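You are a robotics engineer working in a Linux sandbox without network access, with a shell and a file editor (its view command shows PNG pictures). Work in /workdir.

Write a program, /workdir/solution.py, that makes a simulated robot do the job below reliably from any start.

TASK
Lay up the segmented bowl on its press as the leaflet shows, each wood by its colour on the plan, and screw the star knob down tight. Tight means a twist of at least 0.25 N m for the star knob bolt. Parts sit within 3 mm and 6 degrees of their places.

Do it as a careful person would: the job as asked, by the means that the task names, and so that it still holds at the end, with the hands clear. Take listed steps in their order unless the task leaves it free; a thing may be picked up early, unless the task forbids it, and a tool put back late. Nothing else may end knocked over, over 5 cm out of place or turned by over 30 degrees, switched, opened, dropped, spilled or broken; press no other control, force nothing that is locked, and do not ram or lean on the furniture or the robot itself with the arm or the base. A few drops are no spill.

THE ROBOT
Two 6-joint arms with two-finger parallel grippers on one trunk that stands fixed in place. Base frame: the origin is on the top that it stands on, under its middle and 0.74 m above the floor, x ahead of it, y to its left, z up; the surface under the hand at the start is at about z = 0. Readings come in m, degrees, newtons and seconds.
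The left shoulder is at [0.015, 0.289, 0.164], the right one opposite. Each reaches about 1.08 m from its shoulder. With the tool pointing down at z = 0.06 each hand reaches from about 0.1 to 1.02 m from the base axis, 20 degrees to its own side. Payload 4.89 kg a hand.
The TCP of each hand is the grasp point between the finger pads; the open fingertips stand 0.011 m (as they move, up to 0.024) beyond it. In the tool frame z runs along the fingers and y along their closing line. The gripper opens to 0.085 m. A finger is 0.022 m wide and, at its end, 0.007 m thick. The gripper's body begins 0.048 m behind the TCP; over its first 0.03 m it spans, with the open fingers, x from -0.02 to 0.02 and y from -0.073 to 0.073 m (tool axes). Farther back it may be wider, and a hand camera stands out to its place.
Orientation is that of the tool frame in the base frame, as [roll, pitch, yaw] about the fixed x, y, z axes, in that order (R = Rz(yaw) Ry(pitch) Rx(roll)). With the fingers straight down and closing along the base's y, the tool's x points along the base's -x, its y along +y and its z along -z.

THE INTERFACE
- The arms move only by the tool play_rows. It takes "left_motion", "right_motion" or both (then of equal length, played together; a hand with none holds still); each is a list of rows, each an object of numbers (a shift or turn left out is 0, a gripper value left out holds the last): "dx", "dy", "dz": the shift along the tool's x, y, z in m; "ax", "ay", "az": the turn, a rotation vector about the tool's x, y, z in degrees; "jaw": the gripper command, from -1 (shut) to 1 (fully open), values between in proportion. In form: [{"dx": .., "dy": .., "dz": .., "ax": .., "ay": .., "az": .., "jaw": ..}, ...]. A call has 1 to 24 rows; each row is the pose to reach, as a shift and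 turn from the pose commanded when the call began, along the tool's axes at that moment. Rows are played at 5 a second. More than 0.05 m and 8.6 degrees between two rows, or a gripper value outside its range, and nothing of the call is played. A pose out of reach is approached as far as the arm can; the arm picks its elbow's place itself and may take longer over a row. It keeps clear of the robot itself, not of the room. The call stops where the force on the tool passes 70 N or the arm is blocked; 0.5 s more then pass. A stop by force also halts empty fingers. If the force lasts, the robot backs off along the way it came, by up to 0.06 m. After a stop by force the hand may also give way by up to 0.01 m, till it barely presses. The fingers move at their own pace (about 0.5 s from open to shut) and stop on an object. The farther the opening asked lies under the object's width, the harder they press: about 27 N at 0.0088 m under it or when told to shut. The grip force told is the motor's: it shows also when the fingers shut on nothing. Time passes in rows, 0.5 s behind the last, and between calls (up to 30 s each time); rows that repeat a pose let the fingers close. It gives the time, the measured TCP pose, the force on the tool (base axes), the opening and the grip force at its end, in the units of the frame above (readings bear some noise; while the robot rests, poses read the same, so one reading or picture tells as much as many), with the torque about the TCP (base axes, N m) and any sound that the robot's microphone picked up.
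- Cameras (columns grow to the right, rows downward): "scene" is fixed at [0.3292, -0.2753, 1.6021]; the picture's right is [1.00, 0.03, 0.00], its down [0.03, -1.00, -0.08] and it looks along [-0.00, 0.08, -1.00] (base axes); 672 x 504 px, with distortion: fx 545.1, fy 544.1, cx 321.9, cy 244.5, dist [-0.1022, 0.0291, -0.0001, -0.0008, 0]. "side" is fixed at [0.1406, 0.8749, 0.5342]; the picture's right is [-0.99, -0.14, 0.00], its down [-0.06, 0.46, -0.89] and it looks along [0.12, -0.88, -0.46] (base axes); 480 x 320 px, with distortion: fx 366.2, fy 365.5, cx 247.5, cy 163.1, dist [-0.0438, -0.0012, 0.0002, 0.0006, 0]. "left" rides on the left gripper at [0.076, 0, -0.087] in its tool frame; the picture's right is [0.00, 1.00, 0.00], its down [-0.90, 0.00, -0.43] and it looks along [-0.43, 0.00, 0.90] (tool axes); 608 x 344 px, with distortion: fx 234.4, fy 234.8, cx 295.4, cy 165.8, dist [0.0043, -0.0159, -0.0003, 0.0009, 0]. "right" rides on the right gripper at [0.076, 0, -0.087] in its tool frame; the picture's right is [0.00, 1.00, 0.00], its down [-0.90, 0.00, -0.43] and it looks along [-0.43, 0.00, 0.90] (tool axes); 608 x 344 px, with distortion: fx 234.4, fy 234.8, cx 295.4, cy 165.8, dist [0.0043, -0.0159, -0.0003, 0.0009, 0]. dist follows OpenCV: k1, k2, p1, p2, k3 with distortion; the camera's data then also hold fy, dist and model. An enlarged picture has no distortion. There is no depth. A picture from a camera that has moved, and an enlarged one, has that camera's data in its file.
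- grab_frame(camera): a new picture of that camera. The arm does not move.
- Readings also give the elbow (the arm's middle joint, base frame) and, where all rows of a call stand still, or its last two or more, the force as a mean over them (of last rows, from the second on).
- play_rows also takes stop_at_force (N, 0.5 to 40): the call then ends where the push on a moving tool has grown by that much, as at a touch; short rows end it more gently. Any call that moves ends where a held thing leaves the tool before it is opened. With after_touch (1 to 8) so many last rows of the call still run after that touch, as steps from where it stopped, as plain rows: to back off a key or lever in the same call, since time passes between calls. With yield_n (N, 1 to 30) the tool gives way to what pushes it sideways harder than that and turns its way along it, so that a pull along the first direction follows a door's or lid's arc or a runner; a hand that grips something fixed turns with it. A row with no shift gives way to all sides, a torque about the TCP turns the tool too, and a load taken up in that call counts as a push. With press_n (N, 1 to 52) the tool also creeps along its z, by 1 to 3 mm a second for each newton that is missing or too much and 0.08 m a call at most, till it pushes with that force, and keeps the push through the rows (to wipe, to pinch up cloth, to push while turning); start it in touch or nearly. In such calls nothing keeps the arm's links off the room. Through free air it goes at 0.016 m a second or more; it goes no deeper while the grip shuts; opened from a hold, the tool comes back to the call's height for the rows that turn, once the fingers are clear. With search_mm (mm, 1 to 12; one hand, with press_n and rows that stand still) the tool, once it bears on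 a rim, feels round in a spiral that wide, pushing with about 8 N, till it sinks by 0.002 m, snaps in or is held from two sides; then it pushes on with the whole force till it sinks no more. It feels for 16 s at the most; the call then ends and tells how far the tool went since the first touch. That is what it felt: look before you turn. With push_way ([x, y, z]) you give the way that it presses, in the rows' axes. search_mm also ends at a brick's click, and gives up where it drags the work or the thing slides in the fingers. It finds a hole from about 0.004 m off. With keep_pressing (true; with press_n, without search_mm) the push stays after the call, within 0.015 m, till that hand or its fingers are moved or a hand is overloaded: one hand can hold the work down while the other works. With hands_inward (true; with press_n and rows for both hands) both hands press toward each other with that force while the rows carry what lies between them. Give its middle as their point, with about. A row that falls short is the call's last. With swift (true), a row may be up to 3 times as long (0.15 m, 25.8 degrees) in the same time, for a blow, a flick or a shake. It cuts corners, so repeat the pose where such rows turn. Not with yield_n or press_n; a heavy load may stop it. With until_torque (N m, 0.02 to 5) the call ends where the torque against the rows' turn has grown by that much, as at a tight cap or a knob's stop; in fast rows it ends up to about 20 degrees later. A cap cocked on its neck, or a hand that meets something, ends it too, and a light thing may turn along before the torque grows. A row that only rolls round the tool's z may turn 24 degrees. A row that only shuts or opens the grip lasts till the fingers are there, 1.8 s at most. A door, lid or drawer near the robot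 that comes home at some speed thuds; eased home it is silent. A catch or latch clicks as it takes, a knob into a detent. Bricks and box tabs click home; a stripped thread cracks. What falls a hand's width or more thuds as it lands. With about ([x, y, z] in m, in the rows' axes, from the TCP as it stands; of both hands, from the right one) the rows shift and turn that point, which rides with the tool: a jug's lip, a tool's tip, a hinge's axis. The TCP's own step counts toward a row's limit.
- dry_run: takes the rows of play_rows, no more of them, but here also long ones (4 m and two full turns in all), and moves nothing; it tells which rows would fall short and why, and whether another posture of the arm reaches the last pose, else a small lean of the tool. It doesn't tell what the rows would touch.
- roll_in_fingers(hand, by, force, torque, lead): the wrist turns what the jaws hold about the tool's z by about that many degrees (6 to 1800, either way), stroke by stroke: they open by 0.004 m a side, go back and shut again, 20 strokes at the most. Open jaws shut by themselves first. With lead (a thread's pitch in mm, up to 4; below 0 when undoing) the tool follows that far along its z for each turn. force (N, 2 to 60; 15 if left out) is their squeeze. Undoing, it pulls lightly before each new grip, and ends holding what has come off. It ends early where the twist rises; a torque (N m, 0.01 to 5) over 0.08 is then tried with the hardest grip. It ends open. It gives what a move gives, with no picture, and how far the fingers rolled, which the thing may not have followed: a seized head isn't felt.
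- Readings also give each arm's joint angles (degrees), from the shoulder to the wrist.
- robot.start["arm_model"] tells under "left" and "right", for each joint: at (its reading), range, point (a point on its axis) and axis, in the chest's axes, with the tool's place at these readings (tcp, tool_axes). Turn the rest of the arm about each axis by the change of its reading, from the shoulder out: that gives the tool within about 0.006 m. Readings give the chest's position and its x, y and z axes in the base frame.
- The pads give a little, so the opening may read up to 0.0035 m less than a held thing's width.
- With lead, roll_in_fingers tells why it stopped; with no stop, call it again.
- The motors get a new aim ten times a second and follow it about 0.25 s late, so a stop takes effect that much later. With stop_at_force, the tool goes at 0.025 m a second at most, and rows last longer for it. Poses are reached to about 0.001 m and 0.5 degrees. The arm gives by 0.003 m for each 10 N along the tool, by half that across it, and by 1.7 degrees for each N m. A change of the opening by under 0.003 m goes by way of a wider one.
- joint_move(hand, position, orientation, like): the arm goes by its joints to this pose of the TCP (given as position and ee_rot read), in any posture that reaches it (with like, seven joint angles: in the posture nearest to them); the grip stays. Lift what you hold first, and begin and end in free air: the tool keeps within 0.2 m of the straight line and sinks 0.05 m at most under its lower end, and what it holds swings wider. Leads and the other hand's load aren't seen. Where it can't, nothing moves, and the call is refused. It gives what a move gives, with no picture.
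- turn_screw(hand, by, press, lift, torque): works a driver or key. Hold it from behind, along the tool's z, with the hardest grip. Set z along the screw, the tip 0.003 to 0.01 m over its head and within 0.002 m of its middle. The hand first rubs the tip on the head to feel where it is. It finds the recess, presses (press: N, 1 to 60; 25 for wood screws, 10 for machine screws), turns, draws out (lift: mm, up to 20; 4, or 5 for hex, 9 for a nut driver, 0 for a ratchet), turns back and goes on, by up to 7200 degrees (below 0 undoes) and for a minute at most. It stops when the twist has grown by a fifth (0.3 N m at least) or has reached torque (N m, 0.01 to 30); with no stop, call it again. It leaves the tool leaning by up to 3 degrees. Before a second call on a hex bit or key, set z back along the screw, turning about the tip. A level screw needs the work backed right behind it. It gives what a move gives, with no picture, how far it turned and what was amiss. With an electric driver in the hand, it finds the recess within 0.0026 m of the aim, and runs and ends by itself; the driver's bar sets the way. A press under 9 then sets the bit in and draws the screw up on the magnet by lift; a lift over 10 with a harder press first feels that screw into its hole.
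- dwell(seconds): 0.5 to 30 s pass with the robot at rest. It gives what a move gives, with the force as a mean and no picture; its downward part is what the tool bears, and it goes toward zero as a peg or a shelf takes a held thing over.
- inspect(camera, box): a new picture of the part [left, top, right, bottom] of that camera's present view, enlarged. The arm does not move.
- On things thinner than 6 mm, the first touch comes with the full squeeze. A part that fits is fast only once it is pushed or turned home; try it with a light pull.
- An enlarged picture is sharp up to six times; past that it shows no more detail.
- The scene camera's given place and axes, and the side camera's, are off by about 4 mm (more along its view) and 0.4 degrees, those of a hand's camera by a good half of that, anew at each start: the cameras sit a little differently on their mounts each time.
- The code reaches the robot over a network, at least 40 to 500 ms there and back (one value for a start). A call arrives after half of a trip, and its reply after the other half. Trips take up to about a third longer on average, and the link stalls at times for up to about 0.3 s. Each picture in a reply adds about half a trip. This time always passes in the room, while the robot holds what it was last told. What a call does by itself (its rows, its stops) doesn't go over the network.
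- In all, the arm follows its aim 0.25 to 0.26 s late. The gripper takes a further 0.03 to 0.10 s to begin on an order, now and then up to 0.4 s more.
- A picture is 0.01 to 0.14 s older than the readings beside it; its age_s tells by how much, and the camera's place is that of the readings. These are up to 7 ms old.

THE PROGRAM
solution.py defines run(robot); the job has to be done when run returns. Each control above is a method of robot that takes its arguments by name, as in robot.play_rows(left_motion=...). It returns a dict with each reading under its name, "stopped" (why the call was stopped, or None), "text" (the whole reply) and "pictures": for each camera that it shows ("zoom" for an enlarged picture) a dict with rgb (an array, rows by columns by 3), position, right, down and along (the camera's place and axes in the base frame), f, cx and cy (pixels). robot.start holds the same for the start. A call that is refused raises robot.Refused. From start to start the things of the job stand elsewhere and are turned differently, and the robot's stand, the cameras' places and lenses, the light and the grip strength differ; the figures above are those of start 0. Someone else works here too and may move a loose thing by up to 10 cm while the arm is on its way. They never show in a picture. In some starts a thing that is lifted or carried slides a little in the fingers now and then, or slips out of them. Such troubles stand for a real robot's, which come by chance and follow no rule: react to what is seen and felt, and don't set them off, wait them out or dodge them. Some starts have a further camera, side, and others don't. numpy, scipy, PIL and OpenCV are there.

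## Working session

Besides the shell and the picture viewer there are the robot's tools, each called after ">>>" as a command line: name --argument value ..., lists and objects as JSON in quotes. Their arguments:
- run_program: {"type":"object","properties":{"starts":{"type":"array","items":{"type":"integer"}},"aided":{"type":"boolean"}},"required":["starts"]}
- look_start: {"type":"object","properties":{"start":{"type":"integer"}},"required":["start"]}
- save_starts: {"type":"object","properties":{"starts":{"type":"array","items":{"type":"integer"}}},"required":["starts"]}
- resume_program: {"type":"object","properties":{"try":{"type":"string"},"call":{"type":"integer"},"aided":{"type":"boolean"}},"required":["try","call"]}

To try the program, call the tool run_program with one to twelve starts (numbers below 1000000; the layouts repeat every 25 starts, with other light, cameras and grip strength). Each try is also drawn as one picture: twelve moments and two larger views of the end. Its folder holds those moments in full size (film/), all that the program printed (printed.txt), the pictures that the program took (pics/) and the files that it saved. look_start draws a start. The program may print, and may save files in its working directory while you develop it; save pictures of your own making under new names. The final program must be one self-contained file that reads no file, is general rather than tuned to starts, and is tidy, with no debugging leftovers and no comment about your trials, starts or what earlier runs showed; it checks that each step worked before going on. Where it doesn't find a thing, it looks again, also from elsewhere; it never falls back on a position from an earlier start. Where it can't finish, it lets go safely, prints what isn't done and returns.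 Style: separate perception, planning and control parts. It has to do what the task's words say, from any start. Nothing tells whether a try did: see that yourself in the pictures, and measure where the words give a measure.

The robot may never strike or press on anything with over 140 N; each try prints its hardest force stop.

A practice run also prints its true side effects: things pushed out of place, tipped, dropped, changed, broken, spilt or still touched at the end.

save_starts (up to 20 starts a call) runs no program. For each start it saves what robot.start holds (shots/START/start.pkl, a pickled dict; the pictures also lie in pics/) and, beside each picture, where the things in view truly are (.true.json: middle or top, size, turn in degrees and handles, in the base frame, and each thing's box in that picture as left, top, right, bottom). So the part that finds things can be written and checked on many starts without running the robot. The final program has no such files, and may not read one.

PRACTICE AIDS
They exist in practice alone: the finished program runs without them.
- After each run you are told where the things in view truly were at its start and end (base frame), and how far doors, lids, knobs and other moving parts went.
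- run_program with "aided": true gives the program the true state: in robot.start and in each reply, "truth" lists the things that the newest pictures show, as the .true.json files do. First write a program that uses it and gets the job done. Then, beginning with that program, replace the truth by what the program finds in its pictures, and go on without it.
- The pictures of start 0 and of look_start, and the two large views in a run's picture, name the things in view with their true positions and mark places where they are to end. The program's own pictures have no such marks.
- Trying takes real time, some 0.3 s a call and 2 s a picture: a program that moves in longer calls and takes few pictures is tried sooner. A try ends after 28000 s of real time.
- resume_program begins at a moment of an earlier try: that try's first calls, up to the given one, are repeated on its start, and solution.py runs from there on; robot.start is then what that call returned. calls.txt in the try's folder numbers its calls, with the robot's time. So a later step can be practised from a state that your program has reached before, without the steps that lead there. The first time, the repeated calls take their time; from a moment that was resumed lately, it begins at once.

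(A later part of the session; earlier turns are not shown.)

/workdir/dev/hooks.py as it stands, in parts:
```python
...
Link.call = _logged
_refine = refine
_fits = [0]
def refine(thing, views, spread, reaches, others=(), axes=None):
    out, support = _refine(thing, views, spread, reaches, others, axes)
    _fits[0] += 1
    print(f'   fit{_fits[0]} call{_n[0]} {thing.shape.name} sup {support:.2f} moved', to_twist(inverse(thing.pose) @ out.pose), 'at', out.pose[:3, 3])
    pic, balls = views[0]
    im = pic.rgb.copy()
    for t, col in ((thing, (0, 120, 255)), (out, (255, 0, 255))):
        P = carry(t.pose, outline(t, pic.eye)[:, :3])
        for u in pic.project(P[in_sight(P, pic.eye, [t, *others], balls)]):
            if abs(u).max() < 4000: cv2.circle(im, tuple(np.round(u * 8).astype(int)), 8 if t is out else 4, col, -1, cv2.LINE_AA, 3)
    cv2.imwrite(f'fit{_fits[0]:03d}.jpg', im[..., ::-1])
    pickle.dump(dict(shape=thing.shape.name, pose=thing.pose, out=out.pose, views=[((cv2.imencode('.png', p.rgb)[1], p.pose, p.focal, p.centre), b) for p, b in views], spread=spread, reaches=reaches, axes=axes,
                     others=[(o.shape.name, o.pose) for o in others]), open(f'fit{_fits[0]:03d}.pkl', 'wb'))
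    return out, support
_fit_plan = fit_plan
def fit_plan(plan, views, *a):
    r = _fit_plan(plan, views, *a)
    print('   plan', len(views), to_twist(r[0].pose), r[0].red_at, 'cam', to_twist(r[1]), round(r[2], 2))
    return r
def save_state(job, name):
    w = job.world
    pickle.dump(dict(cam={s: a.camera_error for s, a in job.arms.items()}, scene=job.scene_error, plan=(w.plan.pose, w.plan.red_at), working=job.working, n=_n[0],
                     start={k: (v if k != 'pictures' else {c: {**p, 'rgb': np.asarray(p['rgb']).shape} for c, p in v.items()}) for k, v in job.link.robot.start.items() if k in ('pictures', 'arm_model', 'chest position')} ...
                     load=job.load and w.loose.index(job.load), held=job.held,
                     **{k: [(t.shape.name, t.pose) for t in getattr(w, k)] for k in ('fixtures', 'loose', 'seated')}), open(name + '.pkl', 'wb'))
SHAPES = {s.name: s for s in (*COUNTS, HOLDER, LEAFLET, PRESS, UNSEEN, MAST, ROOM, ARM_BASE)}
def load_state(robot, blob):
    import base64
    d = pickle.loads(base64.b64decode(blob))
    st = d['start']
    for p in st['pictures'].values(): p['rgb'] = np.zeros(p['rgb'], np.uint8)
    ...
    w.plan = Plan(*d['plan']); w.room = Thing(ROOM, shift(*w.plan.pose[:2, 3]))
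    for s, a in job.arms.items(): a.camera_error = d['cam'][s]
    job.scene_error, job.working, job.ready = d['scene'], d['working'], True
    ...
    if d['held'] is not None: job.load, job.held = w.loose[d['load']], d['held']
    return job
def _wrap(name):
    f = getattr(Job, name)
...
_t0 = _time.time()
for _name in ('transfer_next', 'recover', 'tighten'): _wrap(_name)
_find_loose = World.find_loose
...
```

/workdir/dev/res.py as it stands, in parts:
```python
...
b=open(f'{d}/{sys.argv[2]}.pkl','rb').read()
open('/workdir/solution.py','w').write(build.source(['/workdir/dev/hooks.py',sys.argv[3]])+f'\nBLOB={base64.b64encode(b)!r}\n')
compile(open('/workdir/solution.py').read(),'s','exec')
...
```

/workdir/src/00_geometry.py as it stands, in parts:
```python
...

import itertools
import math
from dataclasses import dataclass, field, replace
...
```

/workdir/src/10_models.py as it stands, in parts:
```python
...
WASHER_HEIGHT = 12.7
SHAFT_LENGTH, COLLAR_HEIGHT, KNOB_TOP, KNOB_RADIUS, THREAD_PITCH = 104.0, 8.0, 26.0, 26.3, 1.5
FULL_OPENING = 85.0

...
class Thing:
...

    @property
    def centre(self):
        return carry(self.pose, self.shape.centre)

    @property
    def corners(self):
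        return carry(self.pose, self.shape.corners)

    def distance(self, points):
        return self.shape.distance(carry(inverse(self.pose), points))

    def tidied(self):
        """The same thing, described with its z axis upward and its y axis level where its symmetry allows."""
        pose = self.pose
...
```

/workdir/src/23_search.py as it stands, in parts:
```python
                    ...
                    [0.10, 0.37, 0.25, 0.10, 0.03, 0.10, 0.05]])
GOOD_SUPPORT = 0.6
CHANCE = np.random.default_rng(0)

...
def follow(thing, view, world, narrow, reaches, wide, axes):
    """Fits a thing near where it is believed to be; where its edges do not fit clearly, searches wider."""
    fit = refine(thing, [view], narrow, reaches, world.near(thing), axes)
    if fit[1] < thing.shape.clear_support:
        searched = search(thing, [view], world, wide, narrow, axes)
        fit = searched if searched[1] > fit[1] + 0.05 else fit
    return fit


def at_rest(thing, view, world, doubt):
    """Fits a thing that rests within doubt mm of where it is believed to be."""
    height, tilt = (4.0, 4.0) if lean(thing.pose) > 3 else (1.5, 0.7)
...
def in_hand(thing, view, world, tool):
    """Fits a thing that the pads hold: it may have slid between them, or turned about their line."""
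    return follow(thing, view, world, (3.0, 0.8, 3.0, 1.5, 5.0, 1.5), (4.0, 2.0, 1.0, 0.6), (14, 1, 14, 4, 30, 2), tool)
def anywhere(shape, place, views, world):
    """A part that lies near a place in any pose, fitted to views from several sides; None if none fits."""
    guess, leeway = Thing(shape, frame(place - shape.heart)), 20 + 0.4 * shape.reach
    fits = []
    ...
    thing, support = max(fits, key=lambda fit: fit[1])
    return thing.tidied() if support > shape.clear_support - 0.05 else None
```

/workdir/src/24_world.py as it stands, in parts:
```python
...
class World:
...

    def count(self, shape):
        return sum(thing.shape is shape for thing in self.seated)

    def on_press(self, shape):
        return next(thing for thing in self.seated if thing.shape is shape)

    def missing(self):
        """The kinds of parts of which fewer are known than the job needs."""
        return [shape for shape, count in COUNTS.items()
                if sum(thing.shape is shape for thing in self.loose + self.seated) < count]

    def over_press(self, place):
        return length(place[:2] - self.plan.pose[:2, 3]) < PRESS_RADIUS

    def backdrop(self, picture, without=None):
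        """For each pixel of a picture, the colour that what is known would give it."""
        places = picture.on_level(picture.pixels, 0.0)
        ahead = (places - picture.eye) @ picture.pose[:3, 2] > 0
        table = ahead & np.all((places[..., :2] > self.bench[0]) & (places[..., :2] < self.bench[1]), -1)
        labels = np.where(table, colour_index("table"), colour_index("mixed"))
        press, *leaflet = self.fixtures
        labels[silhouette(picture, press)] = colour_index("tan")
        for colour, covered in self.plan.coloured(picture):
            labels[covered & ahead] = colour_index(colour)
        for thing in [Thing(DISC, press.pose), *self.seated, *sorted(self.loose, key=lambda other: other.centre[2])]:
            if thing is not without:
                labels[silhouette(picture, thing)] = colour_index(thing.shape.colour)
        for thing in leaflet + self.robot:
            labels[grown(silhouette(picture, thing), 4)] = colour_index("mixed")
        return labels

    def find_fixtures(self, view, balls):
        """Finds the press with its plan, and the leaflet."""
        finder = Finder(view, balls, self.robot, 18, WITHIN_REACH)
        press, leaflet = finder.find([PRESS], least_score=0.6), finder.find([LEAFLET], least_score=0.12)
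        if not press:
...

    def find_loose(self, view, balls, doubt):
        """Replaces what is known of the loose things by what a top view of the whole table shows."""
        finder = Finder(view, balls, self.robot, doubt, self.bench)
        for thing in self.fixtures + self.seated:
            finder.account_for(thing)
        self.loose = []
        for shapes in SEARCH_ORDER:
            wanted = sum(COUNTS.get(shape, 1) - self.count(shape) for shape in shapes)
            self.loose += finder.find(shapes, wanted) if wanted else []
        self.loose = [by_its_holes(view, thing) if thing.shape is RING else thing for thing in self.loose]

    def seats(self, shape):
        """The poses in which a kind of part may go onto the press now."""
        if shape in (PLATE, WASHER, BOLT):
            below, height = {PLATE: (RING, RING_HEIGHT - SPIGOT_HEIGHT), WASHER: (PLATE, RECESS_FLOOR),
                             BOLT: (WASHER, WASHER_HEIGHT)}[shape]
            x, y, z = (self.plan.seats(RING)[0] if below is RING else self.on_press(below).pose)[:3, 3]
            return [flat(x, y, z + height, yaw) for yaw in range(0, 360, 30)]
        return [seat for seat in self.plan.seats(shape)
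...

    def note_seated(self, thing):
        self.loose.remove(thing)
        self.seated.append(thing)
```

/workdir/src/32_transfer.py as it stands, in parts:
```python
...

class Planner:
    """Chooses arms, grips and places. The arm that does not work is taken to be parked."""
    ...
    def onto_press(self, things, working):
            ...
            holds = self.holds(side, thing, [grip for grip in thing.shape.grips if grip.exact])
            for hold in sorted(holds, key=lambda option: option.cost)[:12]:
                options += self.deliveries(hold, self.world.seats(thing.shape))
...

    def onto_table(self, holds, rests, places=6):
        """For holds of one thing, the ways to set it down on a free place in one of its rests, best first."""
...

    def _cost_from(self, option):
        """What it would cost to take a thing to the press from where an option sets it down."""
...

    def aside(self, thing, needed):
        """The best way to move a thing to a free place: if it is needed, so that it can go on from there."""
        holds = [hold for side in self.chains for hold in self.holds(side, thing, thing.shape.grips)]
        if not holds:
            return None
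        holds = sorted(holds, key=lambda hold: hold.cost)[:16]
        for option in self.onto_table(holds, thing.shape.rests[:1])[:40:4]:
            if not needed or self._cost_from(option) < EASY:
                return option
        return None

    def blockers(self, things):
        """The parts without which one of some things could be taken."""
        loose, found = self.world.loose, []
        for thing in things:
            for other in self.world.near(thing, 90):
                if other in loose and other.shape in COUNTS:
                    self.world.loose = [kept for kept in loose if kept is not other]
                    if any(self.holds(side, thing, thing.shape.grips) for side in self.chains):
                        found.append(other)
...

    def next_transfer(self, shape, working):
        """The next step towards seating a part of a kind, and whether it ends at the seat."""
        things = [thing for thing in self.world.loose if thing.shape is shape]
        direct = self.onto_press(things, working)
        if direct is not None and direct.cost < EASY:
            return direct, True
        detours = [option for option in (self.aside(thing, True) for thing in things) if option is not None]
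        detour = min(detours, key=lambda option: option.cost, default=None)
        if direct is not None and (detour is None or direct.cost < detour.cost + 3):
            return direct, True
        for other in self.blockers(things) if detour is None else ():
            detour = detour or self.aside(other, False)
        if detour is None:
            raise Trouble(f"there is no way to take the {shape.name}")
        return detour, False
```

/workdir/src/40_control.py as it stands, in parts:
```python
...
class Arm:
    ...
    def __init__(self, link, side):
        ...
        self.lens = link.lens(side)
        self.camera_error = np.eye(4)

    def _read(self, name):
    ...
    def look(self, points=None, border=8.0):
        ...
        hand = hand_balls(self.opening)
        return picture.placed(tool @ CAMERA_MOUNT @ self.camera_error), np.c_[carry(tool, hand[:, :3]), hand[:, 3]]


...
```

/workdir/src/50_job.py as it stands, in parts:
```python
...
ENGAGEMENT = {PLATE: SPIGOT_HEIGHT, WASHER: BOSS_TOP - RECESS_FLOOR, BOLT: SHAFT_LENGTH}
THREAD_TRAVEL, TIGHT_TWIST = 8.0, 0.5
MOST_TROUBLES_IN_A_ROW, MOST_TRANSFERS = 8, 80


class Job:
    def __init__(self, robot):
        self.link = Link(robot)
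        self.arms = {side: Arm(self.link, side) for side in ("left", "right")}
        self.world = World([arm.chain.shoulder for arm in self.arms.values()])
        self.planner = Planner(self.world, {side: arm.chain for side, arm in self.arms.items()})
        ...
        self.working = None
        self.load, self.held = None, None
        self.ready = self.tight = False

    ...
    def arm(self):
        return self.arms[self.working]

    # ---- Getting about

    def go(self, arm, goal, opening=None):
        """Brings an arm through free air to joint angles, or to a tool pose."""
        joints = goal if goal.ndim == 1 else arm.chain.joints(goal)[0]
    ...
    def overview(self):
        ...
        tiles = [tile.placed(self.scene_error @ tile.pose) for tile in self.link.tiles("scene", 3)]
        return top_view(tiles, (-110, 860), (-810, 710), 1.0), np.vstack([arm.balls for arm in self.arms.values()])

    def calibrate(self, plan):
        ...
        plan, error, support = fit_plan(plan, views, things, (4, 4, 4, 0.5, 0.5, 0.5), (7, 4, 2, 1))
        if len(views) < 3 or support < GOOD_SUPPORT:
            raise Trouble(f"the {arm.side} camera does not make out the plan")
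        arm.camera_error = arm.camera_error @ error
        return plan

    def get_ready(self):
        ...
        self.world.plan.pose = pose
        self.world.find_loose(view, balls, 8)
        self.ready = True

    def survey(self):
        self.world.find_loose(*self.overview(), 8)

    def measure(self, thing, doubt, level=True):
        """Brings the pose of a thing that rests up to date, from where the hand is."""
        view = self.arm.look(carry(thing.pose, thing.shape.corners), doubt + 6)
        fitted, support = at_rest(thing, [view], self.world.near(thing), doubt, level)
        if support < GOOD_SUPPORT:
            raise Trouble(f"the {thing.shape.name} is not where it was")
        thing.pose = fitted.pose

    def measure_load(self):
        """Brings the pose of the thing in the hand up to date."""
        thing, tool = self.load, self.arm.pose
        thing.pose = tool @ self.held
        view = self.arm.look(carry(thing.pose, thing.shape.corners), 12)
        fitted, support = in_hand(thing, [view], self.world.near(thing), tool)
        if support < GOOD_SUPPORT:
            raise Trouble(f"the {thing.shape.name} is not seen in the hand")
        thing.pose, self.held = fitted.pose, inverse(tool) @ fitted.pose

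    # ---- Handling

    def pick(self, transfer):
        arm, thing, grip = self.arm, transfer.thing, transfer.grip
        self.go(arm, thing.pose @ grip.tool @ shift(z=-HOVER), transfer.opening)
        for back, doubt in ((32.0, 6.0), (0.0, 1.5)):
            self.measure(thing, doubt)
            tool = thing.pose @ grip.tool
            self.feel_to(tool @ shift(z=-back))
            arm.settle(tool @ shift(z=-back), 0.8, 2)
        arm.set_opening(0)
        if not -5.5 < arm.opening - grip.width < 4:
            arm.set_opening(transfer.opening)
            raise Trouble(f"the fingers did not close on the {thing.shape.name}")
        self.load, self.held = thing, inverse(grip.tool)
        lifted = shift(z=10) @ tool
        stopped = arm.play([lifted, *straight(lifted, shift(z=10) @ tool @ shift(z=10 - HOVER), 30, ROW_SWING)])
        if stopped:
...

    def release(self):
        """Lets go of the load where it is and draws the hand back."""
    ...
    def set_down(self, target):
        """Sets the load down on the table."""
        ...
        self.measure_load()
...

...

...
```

View /workdir/dev/r_016_start0.png

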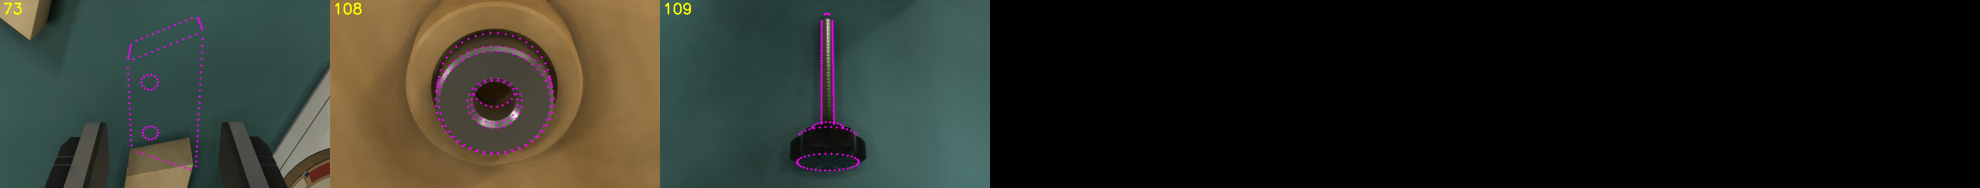

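```bash
cd /workdir/dev; (python r1.py 016_start5 > o1.txt 2>&1 & sleep 3; python r1.py 016_start7 89 97 124 128 129 130 131 132 133 134 135 136 139 140 141 142 143 144 145 146 147 148 149 150 > o2.txt 2>&1; wait); cat o1.txt o2.txt
```

```text
98 washer rest 0.78 -> 0.94 [ 1.92 -3.6  -9.    0.69  0.29 -0.  ] at [380.06 -49.64 115.18] 0.3 0.1s
89 long cream segment rest 0.00 -> 0.00 [0. 0. 0. 0. 0. 0.] at [377.75 195.97   0.22] 0.1 0.8s
97 rim ring hand 0.41 -> 0.73 [ 0.5  -0.82 -4.16  0.37 -3.11  0.82] at [329.32 -96.82 112.98] 3.8 1.2s
124 rim ring hand 0.42 -> 0.76 [ 0.69 -0.88 -4.1   0.46 -3.08  0.86] at [ 483.75 -330.99   38.65] 3.4 1.1s
128 rim ring hand 0.74 -> 0.75 [0. 0. 0. 0. 0. 0.] at [ 330.8  -101.08  121.62] 0.2 0.1s
129 rim ring hand 0.75 -> 0.76 [0. 0. 0. 0. 0. 0.] at [329.34 -99.61  88.67] 0.2 0.1s
130 rim ring rest 0.85 -> 0.87 [ 0.   -0.   -0.01  0.01  0.01 -0.  ] at [ 330.54 -100.29   77.3 ] 0.2 0.1s
131 pressure plate rest 0.88 -> 0.88 [-0.    0.   -0.    0.    0.01 -0.  ] at [ 238.89 -540.68    1.06] 0.1 0.1s
132 pressure plate rest 0.90 -> 0.90 [-0.  0.  0.  0. -0.  0.] at [ 239.13 -540.8     1.44] 0.1 0.0s
133 pressure plate hand 0.84 -> 0.84 [0. 0. 0. 0. 0. 0.] at [331.83 -99.45 128.  ] 0.5 0.1s
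134 pressure plate hand 0.87 -> 0.87 [0. 0. 0. 0. 0. 0.] at [ 328.39 -101.24   91.76] 0.3 0.1s
135 pressure plate rest 0.86 -> 0.85 [ 0.    0.    0.    0.03 -0.03  0.  ] at [ 329.6  -100.32   82.63] 0.1 0.1s
136 washer rest 0.42 -> 1.00 [ 0.31  1.14 -0.04 -0.54  0.72  0.  ] at [  81.76 -100.97    1.38] 0.8 0.1s
139 washer rest 1.00 -> 0.99 [-0.09 -0.01 -0.24 -0.08  0.05 -0.  ] at [  82.14 -101.08    1.07] 0.2 0.1s
140 washer rest 1.00 -> 0.99 [-0.06 -0.02 -0.18 -0.14 -0.09 -0.  ] at [  82.09 -100.92    0.87] 0.1 0.0s
141 washer hand 1.00 -> 0.96 [-0.06  0.   -0.21  0.01 -0.23  0.  ] at [ 330.02 -100.25  159.41] 0.7 0.1s
142 washer hand 1.00 -> 0.97 [ 0.08  0.01 -0.07  0.02 -0.36 -0.  ] at [329.78 -99.22 121.78] 0.5 0.1s
143 washer rest 1.00 -> 1.00 [ 0.02  0.    0.    0.01 -0.08  0.  ] at [ 329.82 -100.92  115.04] 0.1 0.1s
144 star knob bolt rest 0.92 -> 0.94 [0. 0. 0. 0. 0. 0.] at [ 185.65 -225.81   17.65] 81.8 0.1s
145 star knob bolt rest 0.80 -> 0.81 [0. 0. 0. 0. 0. 0.] at [ 185.27 -225.83   18.65] 81.8 0.1s
146 star knob bolt hand 0.83 -> 0.87 [0. 0. 0. 0. 0. 0.] at [329.01 -99.56 250.08] 0.3 0.1s
147 star knob bolt hand 0.83 -> 0.86 [0. 0. 0. 0. 0. 0.] at [ 329.94 -101.15  234.42] 0.5 0.1s
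```

```bash
cd /workdir/dev; cat > e.py <<'E'
from ed import *
# ---- models
sub('10_models.py','''    def tidied(self):''','''    @property
    def at_ease(self):
        """Whether it lies on the table in its usual way."""
        rest = self.shape.rests[0]
        return abs(lean(self.pose) - lean(rest)) < 6 and abs(self.pose[2, 3] - rest[2, 3]) < 5

    def sits_at(self, seat):
        """Whether it is in its place; the bolt may still stand on its thread."""
        x, y, z = self.pose[:3, 3] - seat[:3, 3]
        angle = apart(self.pose, seat)[1] if self.shape in (*SEGMENTS, RING) else lean(self.pose)
        return math.hypot(x, y, max(0.0, z - THREAD_TRAVEL) if self.shape is BOLT else z) < 2.8 and angle < 4

    def tidied(self):''')
sub('10_models.py','''SHAFT_LENGTH, COLLAR_HEIGHT, KNOB_TOP, KNOB_RADIUS, THREAD_PITCH = 104.0, 8.0, 26.0, 26.3, 1.5
''','''SHAFT_LENGTH, COLLAR_HEIGHT, KNOB_TOP, KNOB_RADIUS = 104.0, 8.0, 26.0, 26.3
THREAD_PITCH, THREAD_TRAVEL = 1.5, 8.0
''')
# ---- search
sub('23_search.py','GOOD_SUPPORT = 0.6\n','')
sub('23_search.py','''    """Fits a thing near where it is believed to be; where its edges do not fit clearly, searches wider."""
    fit = refine(thing, [view], narrow, reaches, world.near(thing), axes)
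    if fit[1] < thing.shape.clear_support:
        searched = search(thing, [view], world, wide, narrow, axes)
        fit = searched if searched[1] > fit[1] + 0.05 else fit
    return fit
''','''    """A thing's pose near the believed one, or None. Where its edges do not fit clearly, the search is wider."""
    fit = refine(thing, [view], narrow, reaches, world.near(thing), axes)
    if fit[1] < thing.shape.clear_support:
        searched = search(thing, [view], world, wide, narrow, axes)
        fit = searched if searched[1] > fit[1] + 0.05 else fit
    return fit[0].pose if fit[1] > thing.shape.clear_support - 0.12 else None
''')
sub('23_search.py','leeway = Thing(shape, frame(place - shape.heart)), 20 + 0.4 * shape.reach','leeway = Thing(shape, frame(place - shape.heart)), 15 + 0.6 * shape.reach')
sub('23_search.py','''    return thing.tidied() if support > shape.clear_support - 0.05 else None
''','''    if shape is RING:
        thing, support = refine(by_its_holes(views[0][0], thing.tidied()), views, (2,) * 6, (1.5, 0.8), world.near(thing))
    return thing.tidied() if support > shape.clear_support - 0.05 else None
''')
sub('23_search.py','"""Fits a thing that rests within','"""The pose of a thing that rests within')
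sub('23_search.py','"""Fits a thing that the pads hold','"""The pose of a thing that the pads hold')
# ---- world
between('24_world.py','    def count(self','    def backdrop','''    def count(self, shape):
        return sum(thing.shape is shape for thing in self.seated)

    def on_press(self, shape):
        return next(thing for thing in self.seated if thing.shape is shape)

    def unseated(self):
        """The kinds of parts that have yet to go onto the press, in the leaflet's order."""
        return [shape for shape, count in COUNTS.items() if self.count(shape) < count]

    def lacking(self, shape):
        """How many things of a kind are not known."""
        return COUNTS.get(shape, 1) - sum(thing.shape is shape for thing in self.loose + self.seated)

    def missing(self):
        return [shape for shape in COUNTS if self.lacking(shape) > 0]

    def over_press(self, thing):
        return length(thing.centre[:2] - self.plan.pose[:2, 3]) < PRESS_RADIUS

    def stack_top(self):
        """The height of the press with what is seated on it."""
        return max(thing.corners[:, 2].max() for thing in self.fixtures[:1] + self.seated)

    def resting_place(self, place):
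        """Where the middle of a part would be that had come down at a place."""
        column = spaced((*place[:2], 0), (*place[:2], 130), 27)
        solid = np.min([thing.distance(column) for thing in self.fixtures[:1] + self.seated], 0) < 6
        return column[np.flatnonzero(solid).max(initial=0)] + 14 * UP

''')
sub('24_world.py','''    def find_fixtures(self, view, balls):
        """Finds the press with its plan, and the leaflet."""
        finder = Finder(view, balls, self.robot, 18, WITHIN_REACH)
''','''    def table_tint(self, views):
        """How the camera that took some views sees the bare table."""
        return np.median(np.vstack([
            picture.tints[(self.backdrop(picture) == colour_index("table")) & ~robot_silhouette(picture, balls)]
            for picture, balls in views]), 0)

    def odd_places(self, view):
        """Places at which a view shows the colour of a missing part."""
        picture, backdrop = view[0], self.backdrop(view[0])
        pixels = [pixel for shape in self.missing() for pixel in likely_places(view, shape, backdrop, 3)]
        rough = [self.resting_place(picture.on_level(pixel, 25.0)) for pixel in pixels]
        return [self.resting_place(picture.on_level(pixel, place[2])) for pixel, place in zip(pixels, rough)]

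    def find_fixtures(self, view, balls):
        """Finds the press with its plan, and the leaflet."""
        finder = Finder(view, balls, self.robot, 18, WITHIN_REACH)
''')
between('24_world.py','    def find_loose','    def seats','''    def find_loose(self, view, balls, doubt):
        """Replaces what is known of the things at ease by what a top view of the whole table shows."""
        finder = Finder(view, balls, self.robot, doubt, self.bench)
        self.loose = [thing for thing in self.loose if not thing.at_ease]
        for thing in self.fixtures + self.seated + self.loose:
            finder.account_for(thing)
        for shapes in SEARCH_ORDER:
            wanted = [shape for shape in shapes if self.lacking(shape) > 0]
            for thing in finder.find(wanted, sum(map(self.lacking, wanted))) if wanted else ():
                if self.lacking(thing.shape) > 0:
                    self.loose.append(by_its_holes(view, thing) if thing.shape is RING else thing)

    def forget_near(self, place):
        """Forgets the loose parts at a place, so that they are looked for afresh."""
        self.loose = [thing for thing in self.loose
                      if thing.shape not in COUNTS or length(thing.centre[:2] - place[:2]) > 25]

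''')
sub('24_world.py','''    def note_seated(self, thing):
        self.loose.remove(thing)
        self.seated.append(thing)
''','''    def note_seated(self, thing):
        self.loose.remove(thing)
        self.seated.append(thing)

    def note_found(self, thing):
        self.loose.append(thing)
        if thing.shape is self.unseated()[0] and any(map(thing.sits_at, self.seats(thing.shape))):
            self.note_seated(thing)
''')
# ---- planner
sub('32_transfer.py','''class Planner:''','''def by_cost(option):
    return option.cost


class Planner:''')
sub('32_transfer.py','for hold in sorted(holds, key=lambda option: option.cost)[:12]:','for hold in sorted(holds, key=by_cost)[:12]:')
between('32_transfer.py','    def onto_table','    def _cost_from','''    def onto_table(self, thing, holds, rest):
        """For holds of a thing, the ways to set it down in a rest on a free place, best first."""
        holds = [hold for hold in holds if (rest @ hold.grip.tool)[2, 2] < -0.4][:16]
        options = []
        for rank, place in enumerate(self.free_places(thing)[:18:3]):
            targets = [frame(place) @ turn("z", yaw) @ shift(*-carry(rest, thing.shape.centre)[:2]) @ rest
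                       for yaw in range(0, 360, 30)]
            options += [replace(option, cost=option.cost + 0.5 * rank)
                        for hold in holds for option in self.deliveries(hold, targets)]
        return sorted(options, key=by_cost)

''')
between('32_transfer.py','    def aside','    def blockers','''    def aside(self, thing, needed):
        """The best way to move a thing to a free place: if it is needed, so that it can go on from there.

        One that lies upside down is given a quarter turn first.
        """
        holds = sorted((hold for side in self.chains for hold in self.holds(side, thing, thing.shape.grips)), key=by_cost)
        options = self.onto_table(thing, holds, thing.shape.rests[0])
        if not options and (lean(thing.pose) > 100 or not needed):
            options, needed = self.onto_table(thing, holds, thing.shape.rests[-1]), False
        if not needed:
            return min(options, key=by_cost, default=None)
        judged = []
        for option in options[:80:4]:
            judged.append(replace(option, cost=max(option.cost, self._cost_from(option))))
            if judged[-1].cost < max(EASY, option.cost + 1):
                break
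        return min((option for option in judged if option.cost < math.inf), key=by_cost, default=None)

''')
between('32_transfer.py','    def next_transfer',None,'''    def next_transfer(self, shape, working):
        """The next step towards seating a part of a kind, and whether it ends at the seat.

        A part that has come to lie on the press goes first.
        """
        astray = [thing for thing in self.world.loose if self.world.over_press(thing) and thing.shape in COUNTS]
        if astray and astray[0].shape is not shape and (clearing := self.aside(astray[0], False)):
            return clearing, False
        things = [thing for thing in astray if thing.shape is shape]
        things = things or [thing for thing in self.world.loose if thing.shape is shape]
        if not things:
            raise Trouble(f"no {shape.name} is in sight")
        direct = self.onto_press(things, working)
        if direct is not None and direct.cost < EASY:
            return direct, True
        detour = min(filter(None, (self.aside(thing, True) for thing in things)), key=by_cost, default=None)
        if direct is not None and (detour is None or direct.cost < detour.cost + 3):
            return direct, True
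        for other in self.blockers(things) if detour is None else ():
            detour = detour or self.aside(other, False)
        if detour is None:
            raise Trouble(f"there is no way to take the {shape.name}")
        return detour, False

    def viewpoints(self, place, distance, count):
        """An arm, and tool poses at a distance from which its camera sees a place from different sides."""
        tools = np.array([frame(place) @ turn("z", yaw) @ turn("y", tilt) @ DOWN @ shift(z=-distance)
                          for tilt in (0, -15, 15) for yaw in range(0, 360, 30)])
        free = {side: tools[self.space(side, FULL_OPENING).room_along(tools) > TRAVEL_MARGIN] for side in self.chains}
        side = max(free, key=lambda name: len(free[name]))
        eyes, chosen = (free[side] @ CAMERA_MOUNT)[:, :3, 3], []
        while len(chosen) < min(count, len(eyes)):
            chosen.append(np.argmax(length(eyes[:, None] - eyes[chosen]).min(1, initial=1e3)))
        return side, free[side][chosen]
''')
# ---- control
sub('40_control.py','''        self.camera_error = np.eye(4)
''','''        self.camera_error, self.table_tint = np.eye(4), None
''')
sub('40_control.py','''    @property
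    def force(self):
        return self._read("wrist_force")

''','''    @property
    def holds_something(self):
        return self.opening > 4 and self._read("gripper_force") > 5

''')
sub('40_control.py','''        return picture.placed(tool @ CAMERA_MOUNT @ self.camera_error), np.c_[carry(tool, hand[:, :3]), hand[:, 3]]
''','''        return (picture.placed(tool @ CAMERA_MOUNT @ self.camera_error, self.table_tint),
                np.c_[carry(tool, hand[:, :3]), hand[:, 3]])
''')
E
python e.py; grep -n "gripper_force" -r ../runs/016_start0/calls.txt | head -3; head -c 1500 ../runs/016_start0/calls.txt; grep -n "lowered" ../runs/016_start0/log.txt | head -30
```

```text
1 4.9 s play_rows
2 9.8 s play_rows
3 12.3 s play_rows
4 17.3 s play_rows
5 22.2 s play_rows
6 23.0 s play_rows
7 23.0 s inspect
8 23.1 s inspect
9 23.2 s inspect
10 23.3 s inspect
11 23.4 s inspect
12 23.5 s inspect
13 23.6 s inspect
14 23.7 s inspect
15 23.8 s inspect
16 41.1 s play_rows
17 46.6 s play_rows
18 49.1 s play_rows
19 49.2 s inspect
20 52.8 s play_rows
21 52.9 s inspect
22 55.5 s play_rows
23 55.6 s inspect
24 58.0 s play_rows
25 58.0 s inspect
26 61.6 s play_rows
27 61.7 s inspect
28 64.5 s play_rows
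29 64.6 s inspect
30 70.5 s play_rows
31 75.4 s play_rows
32 76.6 s play_rows
33 81.7 s play_rows
34 87.2 s play_rows
35 92.8 s play_rows
36 95.8 s play_rows
37 95.8 s inspect
38 97.9 s play_rows
39 97.9 s inspect
40 101.0 s play_rows
41 101.0 s inspect
42 104.6 s play_rows
43 104.7 s inspect
44 107.1 s play_rows
45 107.2 s inspect
46 109.8 s play_rows
47 109.9 s inspect
48 128.8 s play_rows
49 130.3 s play_rows
50 130.4 s inspect
51 132.5 s play_rows
52 133.4 s play_rows
53 134.2 s play_rows
54 134.3 s inspect
55 136.2 s play_rows
56 136.9 s play_rows
57 137.7 s play_rows
58 139.1 s play_rows
59 140.4 s play_rows
60 142.5 s play_rows
61 142.6 s inspect
62 143.7 s play_rows
63 145.1 s play_rows
64 145.8 s play_rows
65 145.9 s inspect
66 147.1 s play_rows
67 148.9 s play_rows
68 150.0 s play_rows
69 150.1 s inspect
70 153.3 s play_rows
71 153.4 s inspect
72 155.6 s play_rows
73 156.3 s play_rows
74 157.1 s play_rows
75 157.2 s inspect
76 159.1 s play_rows
77 159.9 s15:lowered [ 0.34  0.32  0.22  0.06  0.12 -0.14] [-1.3  1.7  8.4]
24:lowered [-0.04 -0.14  0.41  0.14  0.01  0.01] [-0.2 -1.5  6.9]
33:lowered [ 0.57  0.15  0.6   0.17 -0.04 -0.4 ] [-0.8  0.9  4.5]
78:lowered [ 0.01  0.08  0.06  0.07 -0.01 -0.18] [-3.8 -2.3 13. ]
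88:lowered [0.2  0.36 0.17 0.51 0.08 0.13] [-0.8  0.5  0.5]
97:lowered [-0.03 -0.03  0.15  0.07 -0.3  -0.1 ] [-2.3 -0.6  6.7]
107:lowered [-0.28  0.51  0.09  0.23 -0.02  0.03] [-0.5 -0.1 -0.2]
117:lowered [ 0.25  0.21 -0.08  0.21 -0.19  0.02] [ 0.3  0.1 -0.2]
126:lowered [-0.03  0.29 -0.61  0.06  0.2   0.03] [-1.4  0.6  6.4]
136:lowered [-0.13  0.74 -0.48  0.12  0.21 -0.11] [ 0.  -0.4  1.3]
147:lowered [ 0.19 -0.45 -0.83 -0.07  0.01 -0.22] [-4.1 -3.2 15.1]
157:lowered [ 0.29 -0.36 -0.7  -0.04  0.09 -0.03] [ 0.3 -1.  -0.2]
174:lowered [ 1.15  0.18 -0.46  0.04  0.19 -0.02] [-0.7  0.3  0.9]
183:lowered [ 0.67  0.36 -0.07 -0.02 -0.05 -0.19] [0.2 0.7 2.6]
192:lowered [-0.19 -0.24 -0.29 -0.48 -0.38  0.06] [-1.8  1.9  7.3]
201:lowered [-0.83 -0.46 -0.48 -0.32  0.45  0.08] [-0.6  2.1  5.8]
210:lowered [ 0.32 -0.9   0.5  -0.4   0.35  0.01] [-1.4 -0.7  3.3]
220:lowered [ 0.24 -0.62  0.16 -0.17  0.11  0.  ] [-0.5 -0.1 -2.6]
230:lowered [ 0.02  0.28  1.32  0.11 -0.01  0.  ] [-0.6  0.   0.2]
246:lowered [ 0.68  0.1   6.56 -0.15 -0.1  -0.05] [ 0.4  0.1 -0.3]
```

```bash
cd /workdir/dev; cat > e.py <<'E'
from ed import *
f='50_job.py'
sub(f,'''THREAD_TRAVEL, TIGHT_TWIST = 8.0, 0.5
MOST_TROUBLES_IN_A_ROW, MOST_TRANSFERS = 8, 80
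''','''# places of the table at which a hand's camera looks for a missing part
LOOKOUTS = [(x, y, 0.0) for y in (-430, 0, 430) for x in (200, 520)]
TIGHT_TWIST = 0.5
MOST_TROUBLES_IN_A_ROW, MOST_STEPS = 8, 80
''')
sub(f,'''class Job:
''','''class Job:
    """The steps of the work. load is the part in the working hand and held its pose in the tool
    frame; at_stake is the part being dealt with, whose place is in doubt after a trouble."""

''')
sub(f,'''        self.load, self.held = None, None
''','''        self.load = self.held = self.at_stake = None
''')
sub(f,'''        return self.arms[self.working]
''','''        return self.arms[self.working]

    @property
    def balls(self):
        return np.vstack([arm.balls for arm in self.arms.values()])
''')
sub(f,'1.0), np.vstack([arm.balls for arm in self.arms.values()])','1.0), self.balls')
sub(f,'''        if len(views) < 3 or support < GOOD_SUPPORT:
            raise Trouble(f"the {arm.side} camera does not make out the plan")
        arm.camera_error = arm.camera_error @ error
''','''        if len(views) < 3 or support < 0.6:
            raise Trouble(f"the {arm.side} camera does not make out the plan")
        arm.camera_error, arm.table_tint = arm.camera_error @ error, self.world.table_tint(views)
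''')
between(f,'''        self.world.find_loose(view, balls, 8)
        self.ready = True''','    # ---- Handling','''        self.world.find_loose(view, balls, 8)
        self.ready = True
        self.hunt((view, balls), [])

    def look_at(self, place, distance, count):
        """Views of a place from different sides, as far as a hand gets there."""
        side, tools = self.planner.viewpoints(place, distance, count)
        for tool in tools:
            self.call_up(side)
            try:
                self.go(self.arm, tool, FULL_OPENING)
            except Trouble as trouble:
                print(f"a view is left out: {trouble}")
            else:
                yield self.arm.look()[0], self.balls

    def suspects(self, overview, leads):
        """Places at which a missing part may lie: seen from above, last known, or seen from a hand."""
        yield from sorted(self.world.odd_places(overview), key=lambda place: sum(length(place - lead) for lead in leads))
        yield from map(self.world.resting_place, leads)
        for lookout in leads + LOOKOUTS:
            for view in self.look_at(np.array(lookout), 220, 2):
                yield from self.world.odd_places(view)

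    def hunt(self, overview, leads):
        """Looks closely at one suspect place after another, until no part is missing."""
        suspects, visited = self.suspects(overview, leads), []
        while self.world.missing() and len(visited) < 12 and (place := next(suspects, None)) is not None:
            if all(length(place - other) > 20 for other in visited):
                visited.append(place)
                views = list(self.look_at(place, 70 + max(shape.reach for shape in self.world.missing()), 3))
                for shape in self.world.missing() if views else ():
                    thing = anywhere(shape, place, views, self.world)
                    print("   hunt", shape.name, place, len(views), thing and (thing.centre, lean(thing.pose))) #DEV
                    if thing is not None:
                        self.world.note_found(thing)

    def survey(self):
        """Finds the loose things afresh; where the part at stake was, only a close look counts."""
        overview, leads = self.overview(), []
        if self.at_stake in self.world.loose:
            self.world.loose.remove(self.at_stake)
            leads.append(self.at_stake.centre)
        self.at_stake = None
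        self.world.find_loose(*overview, 8)
        for lead in leads:
            self.world.forget_near(lead)
        self.hunt(overview, leads)

    def measure(self, thing, doubt):
        """Brings the pose of a thing that rests up to date, from where the hand is."""
        pose = at_rest(thing, self.arm.look(thing.corners, doubt + 6), self.world, doubt)
        if pose is None:
            raise Trouble(f"the {thing.shape.name} is not where it was")
        thing.pose = pose

    def check_load(self):
        self.load.pose = self.arm.pose @ self.held
        if not self.arm.holds_something:
            raise Trouble(f"the {self.load.shape.name} has slipped out of the fingers")

    def measure_load(self):
        """Brings the pose of the thing in the hand up to date."""
        self.check_load()
        thing, tool = self.load, self.arm.pose
        pose = in_hand(thing, self.arm.look(thing.corners, 14), self.world, tool)
        if pose is None:
            raise Trouble(f"the {thing.shape.name} is not seen in the hand")
        thing.pose, self.held = pose, inverse(tool) @ pose

''')
between(f,'''        lifted = shift(z=10) @ tool
''','    def release','''        lifted = shift(z=max(10.0, self.rise_off_press())) @ tool
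        if arm.play(straight(tool, lifted, 12, ROW_SWING) + straight(lifted, lifted @ shift(z=10 - HOVER), 30, ROW_SWING)):
            raise Trouble(f"the {thing.shape.name} was not lifted")

    def rise_off_press(self):
        """How far the load has to go straight up to be clear of the press."""
        self.load.pose = self.arm.pose @ self.held
        return max(0.0, self.world.stack_top() + 12 - self.load.corners[:, 2].min()) * self.world.over_press(self.load)

''')
sub(f,'''            if stopped and "force" not in stopped:
''','''            self.check_load()
            if stopped and "force" not in stopped:
''')
sub(f,'arm.pose @ self.held), arm.force) #DEV','arm.pose @ self.held)) #DEV')
sub(f,'''            self.arm.move(shift(z=waiting_height(shape) - entry) @ self.arm.pose, 12)
''','')
sub(f,'''            self.measure(thing, 3.0, level=False)
            print("SEATED", to_twist(inverse(seat) @ thing.pose)) #DEV
            distance, angle = apart(thing.pose, seat)
            if distance > 2.8 or angle > 4:
''','''            self.measure(thing, 3.0)
            print("SEATED", to_twist(inverse(seat) @ thing.pose)) #DEV
            if not thing.sits_at(seat):
''')
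sub(f,'''        if not any(thing.shape is shape for thing in self.world.loose):
            raise Trouble(f"no {shape.name} is in sight")
''','')
sub(f,'''        self.call_up(transfer.side)
''','''        self.at_stake = transfer.thing
        self.call_up(transfer.side)
''')
sub(f,'''        self.planner.failed.pop()
''','''        self.planner.failed.pop()
        self.at_stake = None
''')
sub(f,'down_top + fingertip(0) - 6), stop','down_top + fingertip(0) - 10), stop')
sub(f,'''        if not -3 < gap < THREAD_TRAVEL + 6:
''','''        if not -7 < gap < THREAD_TRAVEL + 6:
            self.world.note_loose(bolt)
            self.at_stake = bolt
''')
sub('24_world.py','''    def note_found(self''','''    def note_loose(self, thing):
        self.seated.remove(thing)
        self.loose.append(thing)

    def note_found(self''')
between(f,'    def recover',None,'''    def put_load_away(self):
        """Sets the load down on a free place of the table or, where there is no way to one, right below."""
        arm, thing = self.arm, self.load
        arm.move(shift(z=self.rise_off_press()) @ arm.pose, 12)
        hold = Transfer(arm.side, thing, Grip(inverse(self.held), arm.opening, 0.0, False), 5.0, 0.0)
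        options = [option for rest in thing.shape.rests for option in self.planner.onto_table(thing, [hold], rest)]
        if options:
            self.set_down(options[0].target)
        else:
            arm.move(shift(z=-5 - thing.corners[:, 2].min()) @ arm.pose, stop_at_force=4)
            self.release()

    def free_hand(self):
        """Empties the working hand and draws it back."""
        if self.load is not None:
            self.load.pose = self.arm.pose @ self.held
            if self.arm.holds_something:
                self.put_load_away()
            self.load = self.held = None
        if self.working is not None:
            if self.arm.holds_something:
                self.arm.set_opening(self.arm.opening + 11)
            if self.arm.pose[2, 3] < 200:
                self.arm.move(self.arm.pose @ shift(z=-45), stop_at_force=15)

    def take_step(self, after_trouble):
        """Does the next piece of work in the leaflet's order."""
        if after_trouble:
            self.free_hand()
        if not self.ready:
            self.get_ready()
            return
        if after_trouble:
            self.survey()
        if self.world.unseated():
            self.transfer_next(self.world.unseated()[0])
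        else:
            self.tighten()

    def finish(self):
        """Lets go, takes the hands out of the way and says how the job stands."""
        for step in (self.free_hand, self.park):
            try:
                step()
            except Trouble as trouble:
                print(f"trouble: {trouble}")
        for shape in self.world.unseated():
            print(f"not done: {COUNTS[shape] - self.world.count(shape)} x {shape.name} not on the press")
        print("done: the bowl is laid up and the star knob is tight" if self.tight
              else "not done: the star knob is not tight")

    def carry_out(self):
        troubles = 0
        for _ in range(MOST_STEPS):
            try:
                self.take_step(troubles > 0)
                troubles = 0
            except Trouble as trouble:
                print(f"trouble: {trouble}")
                troubles += 1
            if self.tight or troubles > MOST_TROUBLES_IN_A_ROW:
                break
        self.finish()


def run(robot):
    Job(robot).carry_out()
''')
sub(f,'''        self.go(self.arm, self.tool_for(shift(z=45) @ target))
        self.measure_load()
        self.arm.move(self.tool_for(shift(z=-4) @ target), stop_at_force=4)
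''','''        self.go(self.arm, self.tool_for(shift(z=45) @ target))
        with contextlib.suppress(Trouble):
            self.measure_load()
        self.check_load()
        self.arm.move(self.tool_for(shift(z=-4) @ target), stop_at_force=4)
''')
sub('00_geometry.py','import itertools\n','import contextlib\nimport itertools\n')
E
python e.py
python - <<'E'
s=open('hooks.py').read()
s=s.replace("for _name in ('transfer_next', 'recover', 'tighten')","for _name in ('transfer_next', 'free_hand', 'tighten')")
s=s.replace("cam={s: a.camera_error for s, a in job.arms.items()},","cam={s: a.camera_error for s, a in job.arms.items()}, tint={s: a.table_tint for s, a in job.arms.items()}, stake=w.loose.index(job.at_stake) if job.at_stake in w.loose else None,")
s=s.replace("for s, a in job.arms.items(): a.camera_error = d['cam'][s]","for s, a in job.arms.items(): a.camera_error = d['cam'][s]; a.table_tint = d.get('tint', {}).get(s)")
s=s.replace("    return job\n","    if d.get('stake') is not None: job.at_stake = w.loose[d['stake']]\n    return job\n")
a=s.index('_refine = refine');b=s.index('_fit_plan = fit_plan')
s=s[:a]+'''_fits = [0]
def _record(kind, thing, out, support, views, others, **more):
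    _fits[0] += 1
    print(f'   fit{_fits[0]} call{_n[0]} {thing.shape.name} sup {support:.2f} {kind} moved', to_twist(inverse(thing.pose) @ out.pose), 'at', out.pose[:3, 3])
    ims = []
    for pic, balls in views:
        im = pic.rgb.copy()
        for t, col in ((thing, (0, 120, 255)), (out, (255, 0, 255))):
            P = carry(t.pose, outline(t, pic.eye)[:, :3])
            for u in pic.project(P[in_sight(P, pic.eye, [t, *others], balls)]):
                if abs(u).max() < 4000: cv2.circle(im, tuple(np.round(u * 8).astype(int)), 8 if t is out else 4, col, -1, cv2.LINE_AA, 3)
        ims.append(im)
    cv2.imwrite(f'fit{_fits[0]:03d}.jpg', np.vstack(ims)[..., ::-1])
    pickle.dump(dict(shape=thing.shape.name, pose=thing.pose, out=out.pose, views=[((cv2.imencode('.png', p.rgb)[1], p.pose, p.focal, p.centre, p.table_tint), b) for p, b in views],
                     others=[(o.shape.name, o.pose) for o in others], **more), open(f'fit{_fits[0]:03d}.pkl', 'wb'))
_refine, _follow, _anywhere, _all = refine, follow, anywhere, []
def refine(*a):
    r = _refine(*a); _all.append(r); return r
def follow(thing, view, world, narrow, reaches, wide, axes):
    _all.clear()
    pose = _follow(thing, view, world, narrow, reaches, wide, axes)
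    out, support = next((r for r in _all if r[0].pose is pose), max(_all, key=lambda r: r[1]))
    _record(('' if len(_all) == 1 else f'SEARCHED({_all[0][1]:.2f})') + ('' if pose is not None else ' REJECTED'), thing, out, support, [view], world.near(thing), spread=narrow, reaches=reaches, axes=axes)
    return pose
def anywhere(shape, place, views, world):
    _all.clear()
    thing = _anywhere(shape, place, views, world)
    out, support = max(_all, key=lambda r: r[1])
    _record('ANYWHERE' + ('' if thing else ' REJECTED'), Thing(shape, frame(place)), thing or out, support, views, world.near(out), place=place)
    return thing
'''+s[b:]
open('hooks.py','w').write(s)
E
python build.py hooks.py; python -m pyflakes ../solution.py | head; (python p1.py 15 3 5 7 19 0 > o1.txt 2>&1 & sleep 3; python p1.py 2 4 9 10 11 12 > o2.txt 2>&1; wait); cat o1.txt o2.txt
```

```text
15 43 [] l3 l4 l5 r5[short cream segment [155. 304.] w28 t30] r4 r4 r4 r4 r5 r4 r4 r4 r6 r4 r4 r4 r5 r6 r3 l9[washer [ 188. -486.] w32 t30] l9 l10[star knob bolt [ 231. -282.] w10 t5] l5
3 33 [] l3 l4 l4 r4 r4 r4 r4 r4 r4 r5 r6 r4 r4 r4 r4 r5 r6 r4 r6 r5
5 38 [] l4 l4 r4 r5[short cream segment [94. 30.] w28 t30] r4 r4 r4 r4 r4 r3 r4 r4 l4 l4 l4 l4 l4 l6 l4 l6 r9[star knob bolt [ 275. -243.] w10 t9] r8
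7 33 [] l4 l4 r4 r5 r4 r4 r4 r6 r4 r4 r4 l4 l4 l4 l4 l4 l6 l6 l6 l6
19 32 [] l3 l3 r5 r4[short cream segment [110. 288.] w28 t15] r4 r4 r4 r4 l5 l3 l3 l4 l4 l4 l4 l4 l4 l6 l4 l6 r8
0 36 [] l3 l4 l4 r4[short cream segment [ 99. 279.] w28 t15] r4 r4 r4 r4 r4 r4 r4 r4 r4 r4 r4 r4 r5 r6 r4 r6 r5
2 33 [] l4 l4 l4 r4 r4 r4 r4 r6[short brown segment [193. 379.] w59 t15] r5 r3 r4 r4 r5 r4 r4 r4 r5 r6 r4 r6 r7
4 40 [] l3 l4 r4 r4[short cream segment [ 96. 282.] w28 t15] r4 r4 r4 r4 r5[short brown segment [288. 373.] w28 t0] r5 r3 r4 r4 r5 r4 r4 r4 l4 l6 l3 l6 l6
9 32 [] l3 l3 l4 r4 r4 r4 r6 r6 r3 r4 r4 l4 l4 l4 l6 l4 l6 l3 l6 r9[star knob bolt [ 280. -144.] w10 t5] r6
10 31 [] l4 l4 l4 r5 r4 r4 r4 r5 r3 r4 r4 r5 r4 r4 r4 l4 l6 l3 l6 l7
11 36 [] l4 l4 r3 l5[short cream segment [264. 529.] w28 t15] r5 r4 r4 r4 r6[short brown segment [186. 402.] w59 t15] r4 r3 r4 r4 l4 l3 l4 l4 l4 l6 l3 l6 l5
12 30 [] l3 l4 r4 r4 r4 r4 r4 r5 r4 r4 r4 r8 r4 r4 r4 l4 l6 r2 r6 l7
python3.13: No module named pyflakes
```

```bash
cd /workdir/dev; cat > t5.py <<'E'
def run(robot):
    try:
        job = load_state(robot, BLOB)
        for side in ('left', 'right'):
            job.call_up(side); job.go(job.arm, flat(400, 250 if side == 'left' else -300, 250, 0) @ DOWN, 85)
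            job.arm.table_tint = job.world.table_tint([job.arm.look()]); print(job.arm.table_tint)
        job.survey()
        for shape in (SHORT_CREAM, SHORT_BROWN):
            pass
        global MOST_STEPS
        MOST_STEPS = 9
        job.carry_out()
    except Exception: print(traceback.format_exc())
    print('END real', round(_time.time() - _t0), 'cpu', round(_time.process_time()))
E
python res.py 017_start1 stateend t5.py; tail -2 ../runs/017_start1/calls.txt
```

```text
017_start1 call 234
233 548.4 s inspect
234 548.8 s inspect
```

>>> resume_program --try "017_start1" --call 234

```text
start 1: the program ran to its end; ended at 1198 s after 263 calls; force stops 0; side effects: none; picture: runs/018_start1/film.png
truly, at the start (base frame, m): short cream segment middle [0.151, 0.143, 0.016], turned 15.0 degrees; short brown segment middle [0.298, 0.236, 0.016], turned -114.0 degrees; short cream segment middle [0.204, 0.392, 0.016], turned 110.0 degrees; short brown segment middle [0.366, 0.254, 0.016], turned -77.0 degrees; short cream segment middle [0.217, 0.217, 0.016], turned -117.0 degrees; short brown segment middle [0.367, 0.145, 0.016], turned -89.0 degrees; short cream segment middle [0.311, 0.141, 0.016], turned 64.0 degrees; short brown segment middle [0.277, 0.355, 0.016], turned 147.0 degrees; long red segment middle [0.426, 0.151, 0.016], turned -116.0 degrees; long cream segment middle [0.531, 0.257, 0.011], turned -92.0 degrees; long red segment middle [0.384, 0.343, 0.016], turned -115.0 degrees; long cream segment middle [0.373, 0.442, 0.011], turned 6.0 degrees; long red segment middle [0.559, 0.077, 0.016], turned -77.0 degrees; long cream segment middle [0.444, 0.245, 0.011], turned -88.0 degrees; long red segment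 middle [0.495, 0.149, 0.016], turned -92.0 degrees; long cream segment middle [0.488, 0.428, 0.011], turned -24.0 degrees
truly, at the end (base frame, m): short cream segment middle [0.38, -0.108, 0.048], turned 180.0 degrees; short brown segment middle [0.379, -0.215, 0.022], turned 36.0 degrees; short cream segment middle [0.438, -0.05, 0.048], turned -90.0 degrees; short brown segment middle [0.421, -0.009, 0.048], turned -45.0 degrees; short cream segment middle [0.322, -0.05, 0.048], turned 90.0 degrees; short brown segment middle [0.367, 0.145, 0.016], turned -89.0 degrees; short cream segment middle [0.38, 0.008, 0.048], turned 0.0 degrees; short brown segment middle [0.421, -0.091, 0.048], turned -135.0 degrees; long red segment middle [0.426, 0.151, 0.016], turned -116.0 degrees; long cream segment middle [0.538, 0.03, 0.011], turned 60.0 degrees; long red segment middle [0.24, 0.24, 0.016], turned 0.0 degrees; long cream segment middle [0.373, 0.442, 0.011], turned 6.0 degrees; long red segment middle [0.207, 0.061, 0.016], turned 52.0 degrees; long cream segment middle [0.444, 0.245, 0.011], turned -88.0 degrees; long red segment middle [0.495, 0.149, 0.016], turned -92.0 degrees; long cream segment middle [0.488, 0.428, 0.011], turned -24.0 degrees
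```

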